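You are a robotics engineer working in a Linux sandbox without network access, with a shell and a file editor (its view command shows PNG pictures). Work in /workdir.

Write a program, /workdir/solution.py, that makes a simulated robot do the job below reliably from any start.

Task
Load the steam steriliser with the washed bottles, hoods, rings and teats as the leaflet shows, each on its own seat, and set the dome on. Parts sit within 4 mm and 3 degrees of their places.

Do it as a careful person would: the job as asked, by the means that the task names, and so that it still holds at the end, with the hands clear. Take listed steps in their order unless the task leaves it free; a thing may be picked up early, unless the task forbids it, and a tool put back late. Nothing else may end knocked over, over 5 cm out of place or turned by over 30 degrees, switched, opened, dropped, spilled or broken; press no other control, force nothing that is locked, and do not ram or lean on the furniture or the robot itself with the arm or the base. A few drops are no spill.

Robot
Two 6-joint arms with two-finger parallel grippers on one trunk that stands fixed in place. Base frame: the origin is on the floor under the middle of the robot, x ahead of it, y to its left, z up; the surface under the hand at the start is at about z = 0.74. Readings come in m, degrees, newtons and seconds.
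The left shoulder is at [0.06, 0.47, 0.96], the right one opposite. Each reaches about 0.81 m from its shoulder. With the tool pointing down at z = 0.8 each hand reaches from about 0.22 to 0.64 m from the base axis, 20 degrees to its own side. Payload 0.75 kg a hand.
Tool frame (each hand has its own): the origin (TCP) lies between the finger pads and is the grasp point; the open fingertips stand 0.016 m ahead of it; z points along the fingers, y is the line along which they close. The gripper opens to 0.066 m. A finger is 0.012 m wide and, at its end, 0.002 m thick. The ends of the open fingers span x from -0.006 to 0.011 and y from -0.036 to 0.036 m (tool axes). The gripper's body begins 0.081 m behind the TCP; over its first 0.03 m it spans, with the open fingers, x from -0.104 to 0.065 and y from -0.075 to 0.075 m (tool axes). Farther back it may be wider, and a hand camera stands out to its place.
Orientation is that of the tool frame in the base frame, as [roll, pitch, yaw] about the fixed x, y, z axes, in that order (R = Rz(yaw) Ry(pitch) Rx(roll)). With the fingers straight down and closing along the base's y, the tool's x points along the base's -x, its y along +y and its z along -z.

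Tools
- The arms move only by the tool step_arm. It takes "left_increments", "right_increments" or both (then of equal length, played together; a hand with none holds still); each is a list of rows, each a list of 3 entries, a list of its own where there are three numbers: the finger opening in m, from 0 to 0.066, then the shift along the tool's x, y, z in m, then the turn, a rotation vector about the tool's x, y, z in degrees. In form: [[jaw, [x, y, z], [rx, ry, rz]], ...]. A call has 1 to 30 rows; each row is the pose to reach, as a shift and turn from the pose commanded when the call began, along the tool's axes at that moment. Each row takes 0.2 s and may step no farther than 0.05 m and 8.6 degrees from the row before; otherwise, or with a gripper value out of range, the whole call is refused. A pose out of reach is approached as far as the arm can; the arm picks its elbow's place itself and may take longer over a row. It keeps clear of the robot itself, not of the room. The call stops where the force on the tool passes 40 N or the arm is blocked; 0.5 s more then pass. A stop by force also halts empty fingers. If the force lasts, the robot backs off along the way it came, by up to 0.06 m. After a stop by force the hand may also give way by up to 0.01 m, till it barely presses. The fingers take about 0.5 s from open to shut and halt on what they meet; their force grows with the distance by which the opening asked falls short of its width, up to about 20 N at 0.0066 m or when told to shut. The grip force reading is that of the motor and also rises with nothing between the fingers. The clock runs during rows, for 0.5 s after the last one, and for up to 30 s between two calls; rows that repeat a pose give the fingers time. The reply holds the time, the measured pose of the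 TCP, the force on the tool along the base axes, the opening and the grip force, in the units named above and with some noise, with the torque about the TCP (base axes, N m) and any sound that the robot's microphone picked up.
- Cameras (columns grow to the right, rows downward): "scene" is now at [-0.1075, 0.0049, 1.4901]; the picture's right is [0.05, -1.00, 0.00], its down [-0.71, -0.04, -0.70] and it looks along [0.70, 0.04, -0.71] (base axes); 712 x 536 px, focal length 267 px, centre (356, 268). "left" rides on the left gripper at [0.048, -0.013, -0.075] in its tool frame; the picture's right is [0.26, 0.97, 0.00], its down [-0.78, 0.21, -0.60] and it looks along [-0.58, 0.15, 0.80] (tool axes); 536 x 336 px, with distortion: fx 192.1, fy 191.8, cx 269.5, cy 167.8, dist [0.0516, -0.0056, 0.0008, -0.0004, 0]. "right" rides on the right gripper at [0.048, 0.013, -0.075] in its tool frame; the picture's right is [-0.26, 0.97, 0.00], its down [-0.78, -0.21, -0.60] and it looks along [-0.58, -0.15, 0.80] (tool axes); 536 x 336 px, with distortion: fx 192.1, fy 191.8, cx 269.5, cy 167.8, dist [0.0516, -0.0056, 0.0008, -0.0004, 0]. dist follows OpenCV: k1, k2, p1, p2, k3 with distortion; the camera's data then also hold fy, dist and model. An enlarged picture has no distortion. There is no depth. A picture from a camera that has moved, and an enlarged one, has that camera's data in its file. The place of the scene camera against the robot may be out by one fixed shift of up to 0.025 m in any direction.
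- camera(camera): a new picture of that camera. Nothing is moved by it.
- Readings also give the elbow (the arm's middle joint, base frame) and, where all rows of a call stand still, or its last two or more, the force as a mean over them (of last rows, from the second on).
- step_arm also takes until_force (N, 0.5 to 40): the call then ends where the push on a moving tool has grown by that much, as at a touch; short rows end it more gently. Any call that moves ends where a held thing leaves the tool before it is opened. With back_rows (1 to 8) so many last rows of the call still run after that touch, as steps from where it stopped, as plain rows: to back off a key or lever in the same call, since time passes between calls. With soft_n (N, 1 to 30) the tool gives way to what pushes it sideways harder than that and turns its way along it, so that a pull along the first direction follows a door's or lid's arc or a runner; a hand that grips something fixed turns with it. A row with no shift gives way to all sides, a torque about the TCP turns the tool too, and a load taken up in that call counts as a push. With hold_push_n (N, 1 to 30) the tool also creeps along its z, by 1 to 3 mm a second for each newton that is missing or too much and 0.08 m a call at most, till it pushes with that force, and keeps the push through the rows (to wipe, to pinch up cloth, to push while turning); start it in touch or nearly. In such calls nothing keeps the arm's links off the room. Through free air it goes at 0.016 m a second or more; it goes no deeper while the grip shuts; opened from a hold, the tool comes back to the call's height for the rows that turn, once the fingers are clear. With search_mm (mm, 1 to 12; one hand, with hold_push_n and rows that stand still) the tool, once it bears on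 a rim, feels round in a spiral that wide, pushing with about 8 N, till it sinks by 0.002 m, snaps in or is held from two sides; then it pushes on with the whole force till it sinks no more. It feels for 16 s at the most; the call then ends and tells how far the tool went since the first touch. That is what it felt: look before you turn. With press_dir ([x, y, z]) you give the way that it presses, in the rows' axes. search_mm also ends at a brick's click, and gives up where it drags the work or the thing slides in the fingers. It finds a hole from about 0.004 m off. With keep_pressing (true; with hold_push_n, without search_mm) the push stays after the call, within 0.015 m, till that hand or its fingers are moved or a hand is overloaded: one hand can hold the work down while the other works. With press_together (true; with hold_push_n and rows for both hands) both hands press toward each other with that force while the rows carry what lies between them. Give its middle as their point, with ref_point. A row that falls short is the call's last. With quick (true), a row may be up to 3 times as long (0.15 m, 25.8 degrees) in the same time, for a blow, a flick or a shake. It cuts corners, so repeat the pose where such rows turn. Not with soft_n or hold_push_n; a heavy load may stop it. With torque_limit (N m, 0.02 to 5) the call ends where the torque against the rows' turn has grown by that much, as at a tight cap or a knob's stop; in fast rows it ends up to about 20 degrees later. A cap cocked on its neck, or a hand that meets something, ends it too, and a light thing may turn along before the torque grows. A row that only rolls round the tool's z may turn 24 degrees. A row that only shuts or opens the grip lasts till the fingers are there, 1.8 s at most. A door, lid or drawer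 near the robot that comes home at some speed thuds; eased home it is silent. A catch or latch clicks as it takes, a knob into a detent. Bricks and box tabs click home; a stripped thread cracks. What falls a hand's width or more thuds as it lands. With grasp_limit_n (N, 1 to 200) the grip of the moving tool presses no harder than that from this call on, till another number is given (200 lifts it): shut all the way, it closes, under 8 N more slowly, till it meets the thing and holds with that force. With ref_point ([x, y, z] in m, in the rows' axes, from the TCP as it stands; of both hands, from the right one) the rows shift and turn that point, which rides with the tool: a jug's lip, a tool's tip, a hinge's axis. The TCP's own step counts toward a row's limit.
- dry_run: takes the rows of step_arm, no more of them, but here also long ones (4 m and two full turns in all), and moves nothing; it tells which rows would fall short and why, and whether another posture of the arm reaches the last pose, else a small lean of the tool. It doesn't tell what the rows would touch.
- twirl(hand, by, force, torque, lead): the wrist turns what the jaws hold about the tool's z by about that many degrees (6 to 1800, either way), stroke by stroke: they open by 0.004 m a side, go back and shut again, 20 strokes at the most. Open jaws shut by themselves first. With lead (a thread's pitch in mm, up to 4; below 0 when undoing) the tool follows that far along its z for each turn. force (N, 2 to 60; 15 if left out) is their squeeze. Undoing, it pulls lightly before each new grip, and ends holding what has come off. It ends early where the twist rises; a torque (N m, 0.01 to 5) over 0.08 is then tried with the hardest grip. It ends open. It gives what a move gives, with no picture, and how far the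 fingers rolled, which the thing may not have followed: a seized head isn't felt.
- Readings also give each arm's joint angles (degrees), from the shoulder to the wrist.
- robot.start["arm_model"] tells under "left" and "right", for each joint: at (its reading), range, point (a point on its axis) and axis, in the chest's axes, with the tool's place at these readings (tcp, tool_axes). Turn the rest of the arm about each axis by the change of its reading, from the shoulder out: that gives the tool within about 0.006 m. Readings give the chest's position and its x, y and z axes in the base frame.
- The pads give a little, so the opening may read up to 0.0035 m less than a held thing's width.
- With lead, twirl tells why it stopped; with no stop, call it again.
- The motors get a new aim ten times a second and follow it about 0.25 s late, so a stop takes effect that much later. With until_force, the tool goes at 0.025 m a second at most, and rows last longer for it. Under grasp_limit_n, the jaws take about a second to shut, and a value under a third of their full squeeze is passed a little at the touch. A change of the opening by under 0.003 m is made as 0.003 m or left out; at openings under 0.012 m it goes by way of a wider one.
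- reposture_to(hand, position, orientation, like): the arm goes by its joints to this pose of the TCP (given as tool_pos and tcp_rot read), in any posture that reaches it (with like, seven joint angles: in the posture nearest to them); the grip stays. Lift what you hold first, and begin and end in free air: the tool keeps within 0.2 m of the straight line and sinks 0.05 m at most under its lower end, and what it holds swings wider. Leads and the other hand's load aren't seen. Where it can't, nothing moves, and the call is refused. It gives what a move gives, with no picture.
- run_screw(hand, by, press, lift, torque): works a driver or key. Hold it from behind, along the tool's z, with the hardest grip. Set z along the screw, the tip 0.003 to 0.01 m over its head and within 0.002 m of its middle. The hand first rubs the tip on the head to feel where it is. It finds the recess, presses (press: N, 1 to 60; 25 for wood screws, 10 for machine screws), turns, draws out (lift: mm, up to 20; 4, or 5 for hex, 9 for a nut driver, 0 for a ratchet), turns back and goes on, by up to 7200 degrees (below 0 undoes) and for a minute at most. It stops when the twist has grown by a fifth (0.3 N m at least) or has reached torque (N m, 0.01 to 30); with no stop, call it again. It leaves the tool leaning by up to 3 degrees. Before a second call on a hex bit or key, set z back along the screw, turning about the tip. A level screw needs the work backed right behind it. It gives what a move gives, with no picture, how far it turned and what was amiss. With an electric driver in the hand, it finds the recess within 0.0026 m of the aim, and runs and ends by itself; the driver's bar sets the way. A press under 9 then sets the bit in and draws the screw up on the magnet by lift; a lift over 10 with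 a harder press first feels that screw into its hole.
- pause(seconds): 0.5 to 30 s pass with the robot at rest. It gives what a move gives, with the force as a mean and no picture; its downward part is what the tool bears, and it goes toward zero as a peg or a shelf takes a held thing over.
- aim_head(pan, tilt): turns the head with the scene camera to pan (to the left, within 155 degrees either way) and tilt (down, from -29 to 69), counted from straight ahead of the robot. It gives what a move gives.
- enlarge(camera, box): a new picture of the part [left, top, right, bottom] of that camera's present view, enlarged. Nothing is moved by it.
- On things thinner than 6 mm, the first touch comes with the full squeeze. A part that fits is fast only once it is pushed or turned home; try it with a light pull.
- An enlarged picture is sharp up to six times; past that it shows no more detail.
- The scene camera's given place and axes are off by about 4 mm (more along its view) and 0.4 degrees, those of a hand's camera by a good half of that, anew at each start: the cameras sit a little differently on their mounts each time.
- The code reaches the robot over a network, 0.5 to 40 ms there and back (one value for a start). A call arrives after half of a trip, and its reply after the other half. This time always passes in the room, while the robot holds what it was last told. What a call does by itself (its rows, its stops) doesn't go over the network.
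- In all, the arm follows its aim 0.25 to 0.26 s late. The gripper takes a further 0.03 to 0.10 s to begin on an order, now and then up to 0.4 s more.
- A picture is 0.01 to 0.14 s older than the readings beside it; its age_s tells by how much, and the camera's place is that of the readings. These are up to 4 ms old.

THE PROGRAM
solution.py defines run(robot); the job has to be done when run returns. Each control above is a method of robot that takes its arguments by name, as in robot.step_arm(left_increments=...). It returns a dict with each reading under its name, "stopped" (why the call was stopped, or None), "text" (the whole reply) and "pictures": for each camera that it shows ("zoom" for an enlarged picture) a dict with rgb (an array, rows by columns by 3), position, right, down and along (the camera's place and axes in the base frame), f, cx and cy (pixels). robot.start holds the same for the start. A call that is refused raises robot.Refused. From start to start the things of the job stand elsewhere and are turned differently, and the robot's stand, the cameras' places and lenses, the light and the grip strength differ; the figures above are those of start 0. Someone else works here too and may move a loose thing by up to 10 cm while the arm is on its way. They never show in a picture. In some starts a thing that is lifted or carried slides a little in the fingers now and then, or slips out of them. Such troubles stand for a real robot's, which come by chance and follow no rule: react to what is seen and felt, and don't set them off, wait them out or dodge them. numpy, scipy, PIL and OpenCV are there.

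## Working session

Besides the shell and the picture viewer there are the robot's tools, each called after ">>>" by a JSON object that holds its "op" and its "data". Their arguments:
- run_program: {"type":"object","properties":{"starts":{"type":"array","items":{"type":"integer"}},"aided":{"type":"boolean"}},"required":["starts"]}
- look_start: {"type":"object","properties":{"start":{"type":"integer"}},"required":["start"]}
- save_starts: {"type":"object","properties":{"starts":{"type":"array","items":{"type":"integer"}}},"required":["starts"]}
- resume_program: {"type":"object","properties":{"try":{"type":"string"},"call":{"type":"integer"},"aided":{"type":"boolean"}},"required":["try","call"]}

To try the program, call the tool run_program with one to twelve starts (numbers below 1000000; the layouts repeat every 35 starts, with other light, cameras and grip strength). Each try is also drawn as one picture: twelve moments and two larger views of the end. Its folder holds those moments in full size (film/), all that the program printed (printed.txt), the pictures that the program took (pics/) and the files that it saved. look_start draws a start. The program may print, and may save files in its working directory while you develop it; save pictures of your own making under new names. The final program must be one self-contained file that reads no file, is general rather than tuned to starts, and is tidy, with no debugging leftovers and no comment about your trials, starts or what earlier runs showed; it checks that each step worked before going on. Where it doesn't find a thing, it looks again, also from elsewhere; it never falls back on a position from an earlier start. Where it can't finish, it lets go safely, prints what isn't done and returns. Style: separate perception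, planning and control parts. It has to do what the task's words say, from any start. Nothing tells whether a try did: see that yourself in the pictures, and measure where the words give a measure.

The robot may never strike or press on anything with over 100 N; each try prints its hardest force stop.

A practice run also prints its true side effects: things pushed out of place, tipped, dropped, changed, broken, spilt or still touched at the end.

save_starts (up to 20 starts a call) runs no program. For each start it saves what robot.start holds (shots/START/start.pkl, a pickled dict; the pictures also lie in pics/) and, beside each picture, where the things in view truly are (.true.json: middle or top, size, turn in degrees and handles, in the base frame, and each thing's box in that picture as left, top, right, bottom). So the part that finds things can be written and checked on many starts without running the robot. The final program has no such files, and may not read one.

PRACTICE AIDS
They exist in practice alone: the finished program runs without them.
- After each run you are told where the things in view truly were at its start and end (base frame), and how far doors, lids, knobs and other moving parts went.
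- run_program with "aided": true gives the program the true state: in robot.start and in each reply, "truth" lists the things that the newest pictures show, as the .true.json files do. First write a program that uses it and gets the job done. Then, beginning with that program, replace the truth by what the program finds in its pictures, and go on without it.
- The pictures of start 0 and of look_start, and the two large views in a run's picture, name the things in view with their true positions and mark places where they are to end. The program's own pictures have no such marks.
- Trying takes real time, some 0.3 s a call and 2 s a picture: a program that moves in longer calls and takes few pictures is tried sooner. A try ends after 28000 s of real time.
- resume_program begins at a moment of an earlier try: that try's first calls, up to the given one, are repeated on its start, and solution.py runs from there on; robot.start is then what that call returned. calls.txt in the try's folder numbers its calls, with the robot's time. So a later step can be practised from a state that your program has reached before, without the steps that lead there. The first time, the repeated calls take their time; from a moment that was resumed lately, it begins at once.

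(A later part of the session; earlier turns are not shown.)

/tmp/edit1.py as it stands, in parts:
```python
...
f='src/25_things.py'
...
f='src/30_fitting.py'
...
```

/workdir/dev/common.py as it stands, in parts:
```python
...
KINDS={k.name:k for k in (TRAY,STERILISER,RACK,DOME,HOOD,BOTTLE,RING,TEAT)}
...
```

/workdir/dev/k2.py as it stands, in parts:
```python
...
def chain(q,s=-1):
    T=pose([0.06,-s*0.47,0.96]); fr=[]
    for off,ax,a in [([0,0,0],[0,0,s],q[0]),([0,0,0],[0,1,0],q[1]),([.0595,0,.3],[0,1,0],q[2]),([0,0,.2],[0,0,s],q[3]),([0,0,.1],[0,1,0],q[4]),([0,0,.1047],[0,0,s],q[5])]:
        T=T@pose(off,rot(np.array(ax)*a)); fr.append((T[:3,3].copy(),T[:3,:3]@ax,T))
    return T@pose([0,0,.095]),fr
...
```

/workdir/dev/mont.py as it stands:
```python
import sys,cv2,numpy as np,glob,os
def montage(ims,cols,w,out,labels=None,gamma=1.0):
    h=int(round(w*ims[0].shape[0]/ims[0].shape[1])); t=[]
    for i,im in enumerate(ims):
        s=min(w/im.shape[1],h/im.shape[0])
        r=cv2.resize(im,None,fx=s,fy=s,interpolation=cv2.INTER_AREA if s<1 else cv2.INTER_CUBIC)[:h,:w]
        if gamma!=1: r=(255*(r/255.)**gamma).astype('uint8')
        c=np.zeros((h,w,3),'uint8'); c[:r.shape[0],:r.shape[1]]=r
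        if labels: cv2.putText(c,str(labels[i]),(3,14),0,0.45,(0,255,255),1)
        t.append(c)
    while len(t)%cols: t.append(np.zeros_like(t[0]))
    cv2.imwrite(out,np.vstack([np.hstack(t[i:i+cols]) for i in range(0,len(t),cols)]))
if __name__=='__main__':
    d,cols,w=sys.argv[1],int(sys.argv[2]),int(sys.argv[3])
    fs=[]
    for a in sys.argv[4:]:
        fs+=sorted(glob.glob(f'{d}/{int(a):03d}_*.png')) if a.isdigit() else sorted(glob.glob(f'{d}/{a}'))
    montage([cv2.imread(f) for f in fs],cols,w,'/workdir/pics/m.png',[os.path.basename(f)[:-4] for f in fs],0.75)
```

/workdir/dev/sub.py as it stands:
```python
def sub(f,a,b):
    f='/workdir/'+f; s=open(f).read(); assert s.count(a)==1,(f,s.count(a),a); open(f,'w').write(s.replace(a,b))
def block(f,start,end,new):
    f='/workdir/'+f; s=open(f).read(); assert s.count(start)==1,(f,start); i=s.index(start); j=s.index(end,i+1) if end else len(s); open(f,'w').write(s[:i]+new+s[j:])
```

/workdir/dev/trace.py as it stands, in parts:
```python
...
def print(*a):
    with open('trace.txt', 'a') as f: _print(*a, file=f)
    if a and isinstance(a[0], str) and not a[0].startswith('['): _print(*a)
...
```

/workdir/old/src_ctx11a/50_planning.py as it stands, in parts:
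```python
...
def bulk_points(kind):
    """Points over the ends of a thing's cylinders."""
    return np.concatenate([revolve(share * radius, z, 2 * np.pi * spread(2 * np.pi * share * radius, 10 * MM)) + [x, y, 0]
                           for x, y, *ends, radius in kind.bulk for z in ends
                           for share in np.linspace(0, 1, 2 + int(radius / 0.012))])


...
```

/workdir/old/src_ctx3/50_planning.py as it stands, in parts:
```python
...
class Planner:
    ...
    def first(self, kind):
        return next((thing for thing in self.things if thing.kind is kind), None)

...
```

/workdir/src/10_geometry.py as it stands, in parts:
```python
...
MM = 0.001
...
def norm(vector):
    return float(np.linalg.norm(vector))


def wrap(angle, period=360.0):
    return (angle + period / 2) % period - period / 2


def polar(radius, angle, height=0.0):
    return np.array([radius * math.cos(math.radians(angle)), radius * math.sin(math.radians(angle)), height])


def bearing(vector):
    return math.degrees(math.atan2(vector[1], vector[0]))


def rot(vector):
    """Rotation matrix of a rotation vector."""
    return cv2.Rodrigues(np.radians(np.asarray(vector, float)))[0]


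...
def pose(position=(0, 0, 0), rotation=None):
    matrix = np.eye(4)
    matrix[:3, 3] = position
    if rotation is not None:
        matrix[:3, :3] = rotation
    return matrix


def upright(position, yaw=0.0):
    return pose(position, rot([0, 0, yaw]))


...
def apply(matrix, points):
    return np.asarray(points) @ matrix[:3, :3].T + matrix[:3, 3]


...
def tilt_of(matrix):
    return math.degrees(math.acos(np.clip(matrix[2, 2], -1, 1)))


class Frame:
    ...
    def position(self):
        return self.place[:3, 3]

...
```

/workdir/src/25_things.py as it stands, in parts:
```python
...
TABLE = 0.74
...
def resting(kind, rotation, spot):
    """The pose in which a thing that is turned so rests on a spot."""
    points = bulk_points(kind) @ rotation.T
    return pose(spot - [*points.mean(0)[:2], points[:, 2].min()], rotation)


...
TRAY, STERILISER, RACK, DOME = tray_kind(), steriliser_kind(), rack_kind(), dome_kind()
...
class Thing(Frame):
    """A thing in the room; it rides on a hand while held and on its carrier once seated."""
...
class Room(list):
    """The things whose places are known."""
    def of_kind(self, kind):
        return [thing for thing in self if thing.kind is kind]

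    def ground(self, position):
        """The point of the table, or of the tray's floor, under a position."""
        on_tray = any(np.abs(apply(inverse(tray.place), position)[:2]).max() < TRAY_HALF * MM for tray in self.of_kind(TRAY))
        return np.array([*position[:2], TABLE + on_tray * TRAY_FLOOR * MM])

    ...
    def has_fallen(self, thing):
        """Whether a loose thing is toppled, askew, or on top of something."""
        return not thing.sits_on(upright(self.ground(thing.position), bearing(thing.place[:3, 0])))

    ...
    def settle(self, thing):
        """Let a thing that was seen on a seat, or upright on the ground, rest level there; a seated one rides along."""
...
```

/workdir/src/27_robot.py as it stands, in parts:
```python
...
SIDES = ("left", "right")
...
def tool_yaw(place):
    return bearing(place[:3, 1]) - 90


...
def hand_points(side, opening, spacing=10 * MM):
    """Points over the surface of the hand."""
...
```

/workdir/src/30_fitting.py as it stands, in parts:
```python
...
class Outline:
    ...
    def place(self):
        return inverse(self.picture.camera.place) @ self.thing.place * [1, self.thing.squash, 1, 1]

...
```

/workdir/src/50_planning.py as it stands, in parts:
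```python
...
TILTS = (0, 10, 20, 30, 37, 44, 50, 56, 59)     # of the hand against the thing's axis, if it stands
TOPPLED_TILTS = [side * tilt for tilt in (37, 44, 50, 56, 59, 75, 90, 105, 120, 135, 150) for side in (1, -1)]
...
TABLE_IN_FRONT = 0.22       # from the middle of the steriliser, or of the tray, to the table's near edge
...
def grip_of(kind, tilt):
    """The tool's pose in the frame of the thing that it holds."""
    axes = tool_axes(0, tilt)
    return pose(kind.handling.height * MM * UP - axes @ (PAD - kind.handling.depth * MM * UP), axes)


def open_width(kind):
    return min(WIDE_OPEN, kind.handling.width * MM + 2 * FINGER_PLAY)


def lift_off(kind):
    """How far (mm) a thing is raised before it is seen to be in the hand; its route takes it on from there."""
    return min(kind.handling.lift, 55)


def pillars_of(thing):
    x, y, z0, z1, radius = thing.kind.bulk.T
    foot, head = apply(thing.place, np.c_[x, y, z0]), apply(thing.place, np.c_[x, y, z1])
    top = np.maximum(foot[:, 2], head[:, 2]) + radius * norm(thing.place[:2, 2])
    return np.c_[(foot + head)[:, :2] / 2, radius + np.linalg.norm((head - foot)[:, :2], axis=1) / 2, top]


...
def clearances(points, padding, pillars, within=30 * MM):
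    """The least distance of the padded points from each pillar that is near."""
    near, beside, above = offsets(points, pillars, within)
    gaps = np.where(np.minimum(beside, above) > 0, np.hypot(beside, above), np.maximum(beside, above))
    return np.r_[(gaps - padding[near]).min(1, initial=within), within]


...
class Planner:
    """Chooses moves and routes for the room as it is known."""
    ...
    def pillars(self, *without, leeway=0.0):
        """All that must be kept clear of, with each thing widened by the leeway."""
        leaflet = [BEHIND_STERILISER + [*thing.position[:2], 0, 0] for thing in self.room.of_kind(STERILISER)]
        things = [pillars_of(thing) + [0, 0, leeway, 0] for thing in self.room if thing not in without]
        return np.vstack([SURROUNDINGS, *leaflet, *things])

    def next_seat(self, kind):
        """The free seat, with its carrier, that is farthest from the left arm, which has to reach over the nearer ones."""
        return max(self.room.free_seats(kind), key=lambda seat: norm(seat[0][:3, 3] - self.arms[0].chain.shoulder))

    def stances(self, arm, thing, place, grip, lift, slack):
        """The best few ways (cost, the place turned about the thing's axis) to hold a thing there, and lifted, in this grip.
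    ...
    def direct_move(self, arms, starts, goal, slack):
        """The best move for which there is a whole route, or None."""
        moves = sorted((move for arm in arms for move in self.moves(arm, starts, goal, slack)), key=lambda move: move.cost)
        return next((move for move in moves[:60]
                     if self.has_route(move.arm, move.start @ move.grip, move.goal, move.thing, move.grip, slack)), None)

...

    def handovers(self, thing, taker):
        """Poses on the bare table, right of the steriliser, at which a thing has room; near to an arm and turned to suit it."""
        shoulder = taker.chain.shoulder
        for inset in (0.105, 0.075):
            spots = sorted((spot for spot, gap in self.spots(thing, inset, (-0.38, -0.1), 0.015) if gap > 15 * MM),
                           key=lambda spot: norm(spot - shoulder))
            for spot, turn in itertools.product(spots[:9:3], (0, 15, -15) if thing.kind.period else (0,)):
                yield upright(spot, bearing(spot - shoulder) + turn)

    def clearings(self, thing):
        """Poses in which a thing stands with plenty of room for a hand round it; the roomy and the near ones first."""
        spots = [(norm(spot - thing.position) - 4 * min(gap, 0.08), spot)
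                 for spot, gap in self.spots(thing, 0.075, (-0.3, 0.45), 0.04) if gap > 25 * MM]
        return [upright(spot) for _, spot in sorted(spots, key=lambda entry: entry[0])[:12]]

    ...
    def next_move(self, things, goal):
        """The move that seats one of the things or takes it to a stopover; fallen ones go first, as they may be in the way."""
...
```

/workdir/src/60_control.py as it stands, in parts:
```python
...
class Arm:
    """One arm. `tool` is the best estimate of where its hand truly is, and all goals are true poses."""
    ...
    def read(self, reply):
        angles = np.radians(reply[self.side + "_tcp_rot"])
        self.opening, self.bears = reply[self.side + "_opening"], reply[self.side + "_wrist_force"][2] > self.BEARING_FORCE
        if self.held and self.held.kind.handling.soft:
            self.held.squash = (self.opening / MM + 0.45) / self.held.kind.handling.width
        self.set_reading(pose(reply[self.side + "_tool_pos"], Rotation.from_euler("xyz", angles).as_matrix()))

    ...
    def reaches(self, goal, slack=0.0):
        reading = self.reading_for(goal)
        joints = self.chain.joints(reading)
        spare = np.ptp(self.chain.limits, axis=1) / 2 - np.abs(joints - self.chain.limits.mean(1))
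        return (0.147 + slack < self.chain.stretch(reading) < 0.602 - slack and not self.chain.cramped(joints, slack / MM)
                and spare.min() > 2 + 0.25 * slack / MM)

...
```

```bash
cd /workdir && cat > dev/fall6.py <<'E'
exec(open('/workdir/dev/common.py').read())
class R: pass
R.start=pickle.load(open('/workdir/shots/21/start.pkl','rb'))
for name,things in sum((pickle.load(open('/workdir/dev/fallen%s.pkl'%i,'rb')) for i in (0,1)),[]):
    if name not in sys.argv[1:]: continue
    room=Room(Thing(KINDS[n],p.copy()) for n,p in things); t=room[-1]
    for u in room[:-1]: room.settle(u)
    arms=[Arm(R,s) for s in SIDES]; P=Planner(arms,room); arm=arms[0]; print(name,t.kind.name,t.position,'t%.0f'%tilt_of(t.place),'ster',room[0].position[:2])
    hand=hand_points('left',open_width(t.kind)); padding=np.interp(hand[:,2],[-80*MM,10*MM],[4*MM,0]); pil=P.pillars(t); row=[]
    for g in (TOPPLED_TILTS if tilt_of(t.place)>45 else TILTS):
        if abs(g)>t.kind.handling.flattest: continue
        grip=grip_of(t.kind,g); best=None
        for a in range(0,360,5):
            e=t.place@upright([0,0,0],a)@grip
            if 180-tilt_of(e)<65 and abs(e[2,1])<.26 and abs(wrap(tool_yaw(e)-bearing(t.position-arm.chain.shoulder)))<130 and arm.reaches(e,.002):
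                pts=apply(e,hand); gs=[clearances(pts,padding,q[None]).min() for q in pil[np.linalg.norm(pil[:,:2]-t.position[:2],axis=1)-pil[:,2]<.2]]; k=np.argmin(gs)
                q=pil[np.linalg.norm(pil[:,:2]-t.position[:2],axis=1)-pil[:,2]<.2][k]
                if best is None or gs[k]>best[0]: best=(gs[k],q)
        if best: row.append('g%d %.0f(r%.0f h%.0f)%s'%(g,best[0]*1000,best[1][2]*1000,best[1][3]*1000-740,'*' if P.stances(arm,t,t.place,grip,lift_off(t.kind),.002) else ''))
    print('   ',' '.join(row)); cl=P.clearings(t); seat=P.next_seat(t.kind)[0]
    print('    clearings',[('%.2f,%.2f'%tuple(s[:2,3]))+('+' if P.direct_move(arms,{t:s},seat,.009) else '-') for s in cl[:7]])
E
python3 dev/fall6.py 109:230 114:178 109:136 106:109 > /tmp/s.txt 2>&1 & python3 dev/fall6.py 106:76 95:159 95:99 > /tmp/h.txt 2>&1; wait; cat /tmp/s.txt /tmp/h.txt
```

```text
109:230 bottle [0.6245 0.112  0.7638] t87 ster [0.4762 0.0336]
    
    clearings ['0.54,-0.15+', '0.54,0.29+', '0.54,0.33+', '0.54,0.41+', '0.34,-0.07+']
114:178 bottle [0.5259 0.3658 0.7707] t90 ster [0.473  0.1103]
    g-37 6(r23 h24)* g-44 13(r204 h4)* g-50 13(r204 h4)* g-56 14(r204 h4)* g-59 14(r204 h4)* g-75 14(r23 h24)* g-90 12(r23 h24)* g-105 8(r23 h24)* g-120 -5(r26 h96) g-135 -17(r26 h96) g-150 -26(r26 h96)
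    clearings ['0.54,-0.07+']
106:109 ring [0.4077 0.2763 0.7555] t29 ster [0.4169 0.1049]
    g0 -23(r90 h162) g10 -12(r90 h162) g20 -12(r25 h40) g30 -8(r90 h162) g37 -5(r25 h40) g44 -4(r116 h68) g50 -2(r116 h68) g56 -2(r25 h40) g59 -2(r25 h40)
    clearings ['0.36,-0.12+', '0.32,-0.12+', '0.28,-0.08+', '0.32,-0.08+', '0.28,-0.04+', '0.32,-0.16+', '0.40,-0.12+']
109:136 hood [0.4243 0.0894 0.808 ] t20 ster [0.4762 0.0336]
    g0 -20(r20 h158) g10 1(r9 h185)* g20 6(r25 h96)* g30 6(r25 h96)* g37 5(r25 h96)* g44 5(r25 h96)* g50 5(r25 h96)* g56 6(r25 h96)* g59 6(r25 h96)*
    clearings ['0.54,-0.15-', '0.34,-0.07-']
106:76 ring [0.331  0.3407 0.7695] t103 ster [0.4169 0.1049]
    g44 -22(r204 h4) g-44 -5(r6 h46) g50 -14(r25 h40) g-50 -5(r6 h46) g56 -7(r25 h40) g-56 -4(r6 h46) g59 -7(r25 h40) g-59 -4(r6 h46) g75 -4(r6 h46) g-75 -4(r6 h46) g90 -4(r6 h46) g-90 -5(r6 h46) g105 -4(r6 h46) g-105 -4(r6 h46) g120 -4(r6 h46) g-120 -4(r6 h46) g135 -3(r6 h46) g-135 -4(r6 h46) g150 -3(r6 h46) g-150 -2(r6 h46)
    clearings ['0.32,-0.12+', '0.36,-0.12+', '0.28,-0.08+', '0.28,-0.04+', '0.32,-0.08+', '0.32,-0.16+', '0.28,-0.12+']
95:99 ring [0.4606 0.1615 0.9278] t161 ster [0.4442 0.1009]
    g105 -9(r14 h203) g-105 9(r14 h203)* g120 -9(r14 h203) g-120 8(r90 h162)* g135 -3(r16 h168) g-135 8(r90 h162)* g150 -1(r16 h168) g-150 8(r90 h162)*
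    clearings ['0.30,-0.08+', '0.38,-0.12+', '0.34,-0.12+', '0.30,-0.12+', '0.34,-0.08+', '0.42,-0.12+', '0.34,-0.16+']
95:159 ring [0.2746 0.2143 0.7657] t105 ster [0.4442 0.1009]
    g-44 -50(r200005 h95) g-50 -50(r200005 h95) g-56 -43(r200005 h95) g-59 -42(r200005 h95) g-75 -25(r200005 h95) g-90 -6(r200005 h95) g-105 9(r5 h11)* g-120 -8(r90 h162) g-135 -31(r90 h162) g-150 -48(r90 h162)
    clearings ['0.30,-0.08+', '0.30,-0.04+', '0.30,-0.12+', '0.34,-0.12+', '0.34,-0.08+', '0.38,-0.12+', '0.30,-0.16+']
```

```bash
cd /workdir && cat > /tmp/edit2.py <<'E'
exec(open('/workdir/dev/sub.py').read())
f='src/50_planning.py'
block(f,'    def spots(self, thing, inset, span, spacing):','    def next_move(self, things, goal):','''    def room_at(self, thing, places):
        """For each of the poses, how far the thing would be from what stands nearest on the ground."""
        others = np.array([pillar for pillar in self.pillars(thing) if pillar[3] > TABLE + 5 * MM])
        return [min(np.min(np.linalg.norm(others[:, :2] - pillar[:2], axis=1) - others[:, 2]) - pillar[2]
                    for pillar in pillars_of(Thing(thing.kind, place))) for place in places]

    def free_spots(self, thing, inset, span):
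        """Spots, each with the room round the thing there: in from the table's edge, and in a span left of the steriliser."""
        base = self.room.of_kind(STERILISER)[0].position
        edge = max(other.position[0] for other in self.room if other.kind.handling is None) - TABLE_IN_FRONT
        spots = [self.room.ground(np.array([edge + inset + x, base[1] + y]))
                 for x in np.arange(0, 0.23, 0.015) for y in np.arange(*span, 0.015)]
        return [(spot, gap) for spot, gap in zip(spots, self.room_at(thing, map(pose, spots))) if gap > 15 * MM]

    def handovers(self, thing, taker):
        """Poses on the bare table, right of the steriliser, at which a thing has room; near to an arm and turned to suit it."""
        shoulder = taker.chain.shoulder
        for inset in (0.105, 0.075):
            spots = sorted((spot for spot, _ in self.free_spots(thing, inset, (-0.38, -0.1))), key=lambda s: norm(s - shoulder))
            for spot, turn in itertools.product(spots[:9:3], (0, 15, -15) if thing.kind.period else (0,)):
                yield upright(spot, bearing(spot - shoulder) + turn)

    def clearings(self, thing):
        """Spots, well apart, at which a thing has room; the roomy and the near ones first."""
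        spots, chosen = self.free_spots(thing, 0.075, (-0.3, 0.45)), []
        for spot, _ in sorted(spots, key=lambda entry: norm(entry[0] - thing.position) - 4 * min(entry[1], 0.06)):
            if all(norm(spot - other) > 0.07 for other in chosen):
                chosen.append(spot)
        return chosen[:8]

    def stopovers(self, thing, goal, slack):
        """Poses in which a thing can be set down on its way to the goal, each with the arms that may bring it there.

        A fallen thing is stood up in a clearing, or first laid there anew; any thing may be handed on to the other arm.
        """
        def goes_on(arms, start, end):
            return self.direct_move(arms, {thing: start}, end, slack) is not None

        if self.room.has_fallen(thing):
            stands, lying = [pose(spot) for spot in self.clearings(thing)], thing.kind.handling.lying
            stands = [stand for stand in stands if goes_on(self.arms, stand, goal)]
            yield from ((self.arms, stand) for stand in stands)
            for stand, way in itertools.product(stands, range(0, 360, 45) if lying else ()):
                on_side = resting(thing.kind, rot(polar(lying, way)), stand[:3, 3])
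                if self.room_at(thing, [on_side])[0] > -10 * MM and goes_on(self.arms, on_side, stand):
                    yield self.arms, on_side
        for giver, taker in itertools.permutations(self.arms):
            yield from (([giver], spot) for spot in self.handovers(thing, taker) if goes_on([taker], spot, goal))

''')
E
python3 /tmp/edit2.py; python3 - <<'E'
exec(open('/workdir/dev/sub.py').read())
f='src/50_planning.py'
block(f,'    def room_at(self, thing, places):','    def handovers(self, thing, taker):','''    def room_at(self, thing, places):
        """For each of the poses, how far a thing there would be from whatever stands nearest."""
        others, body = np.array([row for row in self.pillars(thing) if row[3] > TABLE + 5 * MM]), bulk_points(thing.kind)
        return [clearances(apply(place, body) * [1, 1, 0], np.zeros(len(body)), others, 60 * MM).min() for place in places]

    def free_spots(self, thing, inset, span):
        """Spots, each with the room round the thing there: in from the table's edge, and in a span left of the steriliser."""
        base = self.room.of_kind(STERILISER)[0].position
        edge = max(other.position[0] for other in self.room if other.kind.handling is None) - TABLE_IN_FRONT
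        spots = [self.room.ground(np.array([edge + inset + x, base[1] + y, TABLE]))
                 for x in np.arange(0, 0.23, 0.015) for y in np.arange(*span, 0.015)]
        return [(spot, gap) for spot, gap in zip(spots, self.room_at(thing, map(pose, spots))) if gap > 15 * MM]

''')
sub(f,"- 4 * min(entry[1], 0.06)):","- 4 * entry[1]):")
sub(f,"[0] > -10 * MM and goes_on","[0] > 8 * MM and goes_on")
E
awk 'length>128{print FILENAME": "FNR": "length}' src/*.py
python3 dev/fall5.py 0 > /tmp/s.txt 2>&1 & python3 dev/fall5.py 1 > /tmp/h.txt 2>&1; wait; cat /tmp/s.txt /tmp/h.txt | sort -k2,2
```

```text
109:166 bottle t90 dir 161  | l g-90 take -0 put -0 c2.5 -> (0.52 0.37 t90) | l g-59 take 30 put -59 c3.5 -> (0.52 0.42 t0) | l g37 take 37 put 37 c1.5 SEATED 9s
109:200 bottle t89 dir 94  | l g44 take -44 put 44 c6.7 SEATED 0s
109:230 bottle t87 dir 55  NONE 52s
112:247 bottle t90 dir 98  | l g-50 take 39 put -50 c1.6 SEATED 1s
114:178 bottle t90 dir 123  | l g-44 take 45 put -44 c1.8 -> (0.52 0.35 t0) | l g20 take 20 put 20 c0.6 SEATED 3s
114:248 bottle t88 dir 44  | l g-90 take -2 put 0 c4.9 -> (0.56 0.29 t90) | l g-44 take 46 put -44 c1.5 -> (0.54 0.32 t0) | l g30 take 30 put 30 c0.6 SEATED 11s
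108:63 hood t28 dir -86  | l g30 take 4 put 30 c6.4 SEATED 1s
109:136 hood t20 dir -74  | l g30 take 16 put 30 c2.5 -> (0.52 0.26 t0) | l g37 take 37 put 37 c8.4 SEATED 19s
114:111 hood t6 dir 14  | r g59 take 54 put 59 c2.7 SEATED 1s
114:147 hood t13 dir -47  | r g37 take 45 put 37 c2.6 SEATED 1s
114:78 hood t11 dir 88  | l g10 take 8 put 10 c8.5 SEATED 1s
106:109 ring t29 dir -43  NONE 149s
106:76 ring t103 dir 57  NONE 127s
95:159 ring t105 dir 168  | l g-105 take -0 put -2 c3.3 -> (0.41 0.30 t103) | l g-59 take 43 put -59 c9.3 SEATED 33s
95:69 ring t137 dir -180  NONE 103s
95:99 ring t161 dir 170  | l g-105 take 56 put -2 c2.5 -> (0.32 -0.06 t103) | r g59 take -43 put 59 c6.6 SEATED 13s
94:230 teat t28 dir -46  | l g20 take -8 put 20 c5.4 SEATED 0s
95:190 teat t110 dir -133  | r g-59 take 51 put -59 c6.7 SEATED 40s
95:221 teat t38 dir 10  NONE 106s
```

```bash
cd /workdir && ls dev old runs | head -120 && wc -l src/*.py
```

```text
dev:
a1.py
a2.py
base.py
build.py
c1.py
c2.py
common.py
d1.py
d2.py
d3.py
drop.py
e1.py
e2.py
e3.py
ev.sh
f0.py
f1.py
f2.py
fake.py
fall.py
fall2.py
fall3.py
fall4.py
fall5.py
fall6.py
fallen0.pkl
fallen1.pkl
g1.py
g2.py
g3.py
g4.py
g5.py
h1.py
hide.py
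hooks.py
j1.py
j2.py
k1.py
k2.py
kin.py
l1.py
l2.py
locks.pkl
m1.py
m2.py
m3.py
m4.py
mont.py
n1.py
n2.py
p1.py
p2.py
p3.py
p4.py
q1.py
q2.py
q3.py
q4.py
q5.py
q6.py
r1.py
s1.py
s2.py
shove.py
spill.py
sub.py
t.py
t1.py
trace.py
v1.py
x1.py
x2.py
x3.py

old:
common1.py
final
src1
src_ctx10a
src_ctx11a
src_ctx3
src_ctx4
src_ctx5
src_ctx6
src_ctx7a
src_ctx8a
src_ctx8b
src_ctx8c
src_ctx9a

runs:
023_start19
023_start35
023_start40
023_start43
023_start46
023_start48
024_start36
025_start37
025_start44
026_start37
027_start38
027_start39
027_start41
027_start42
027_start45
027_start47
027_start49
027_start51
028_start50
028_start52
028_start53
028_start54
028_start70
028_start71
028_start72
028_start73
028_start74
028_start75
   19 src/00_head.py
  117 src/10_geometry.py
  158 src/20_outline.py
  226 src/25_things.py
  204 src/27_robot.py
  230 src/30_fitting.py
  271 src/40_seeing.py
  283 src/50_planning.py
  139 src/60_control.py
  267 src/70_job.py
 1914 total
```

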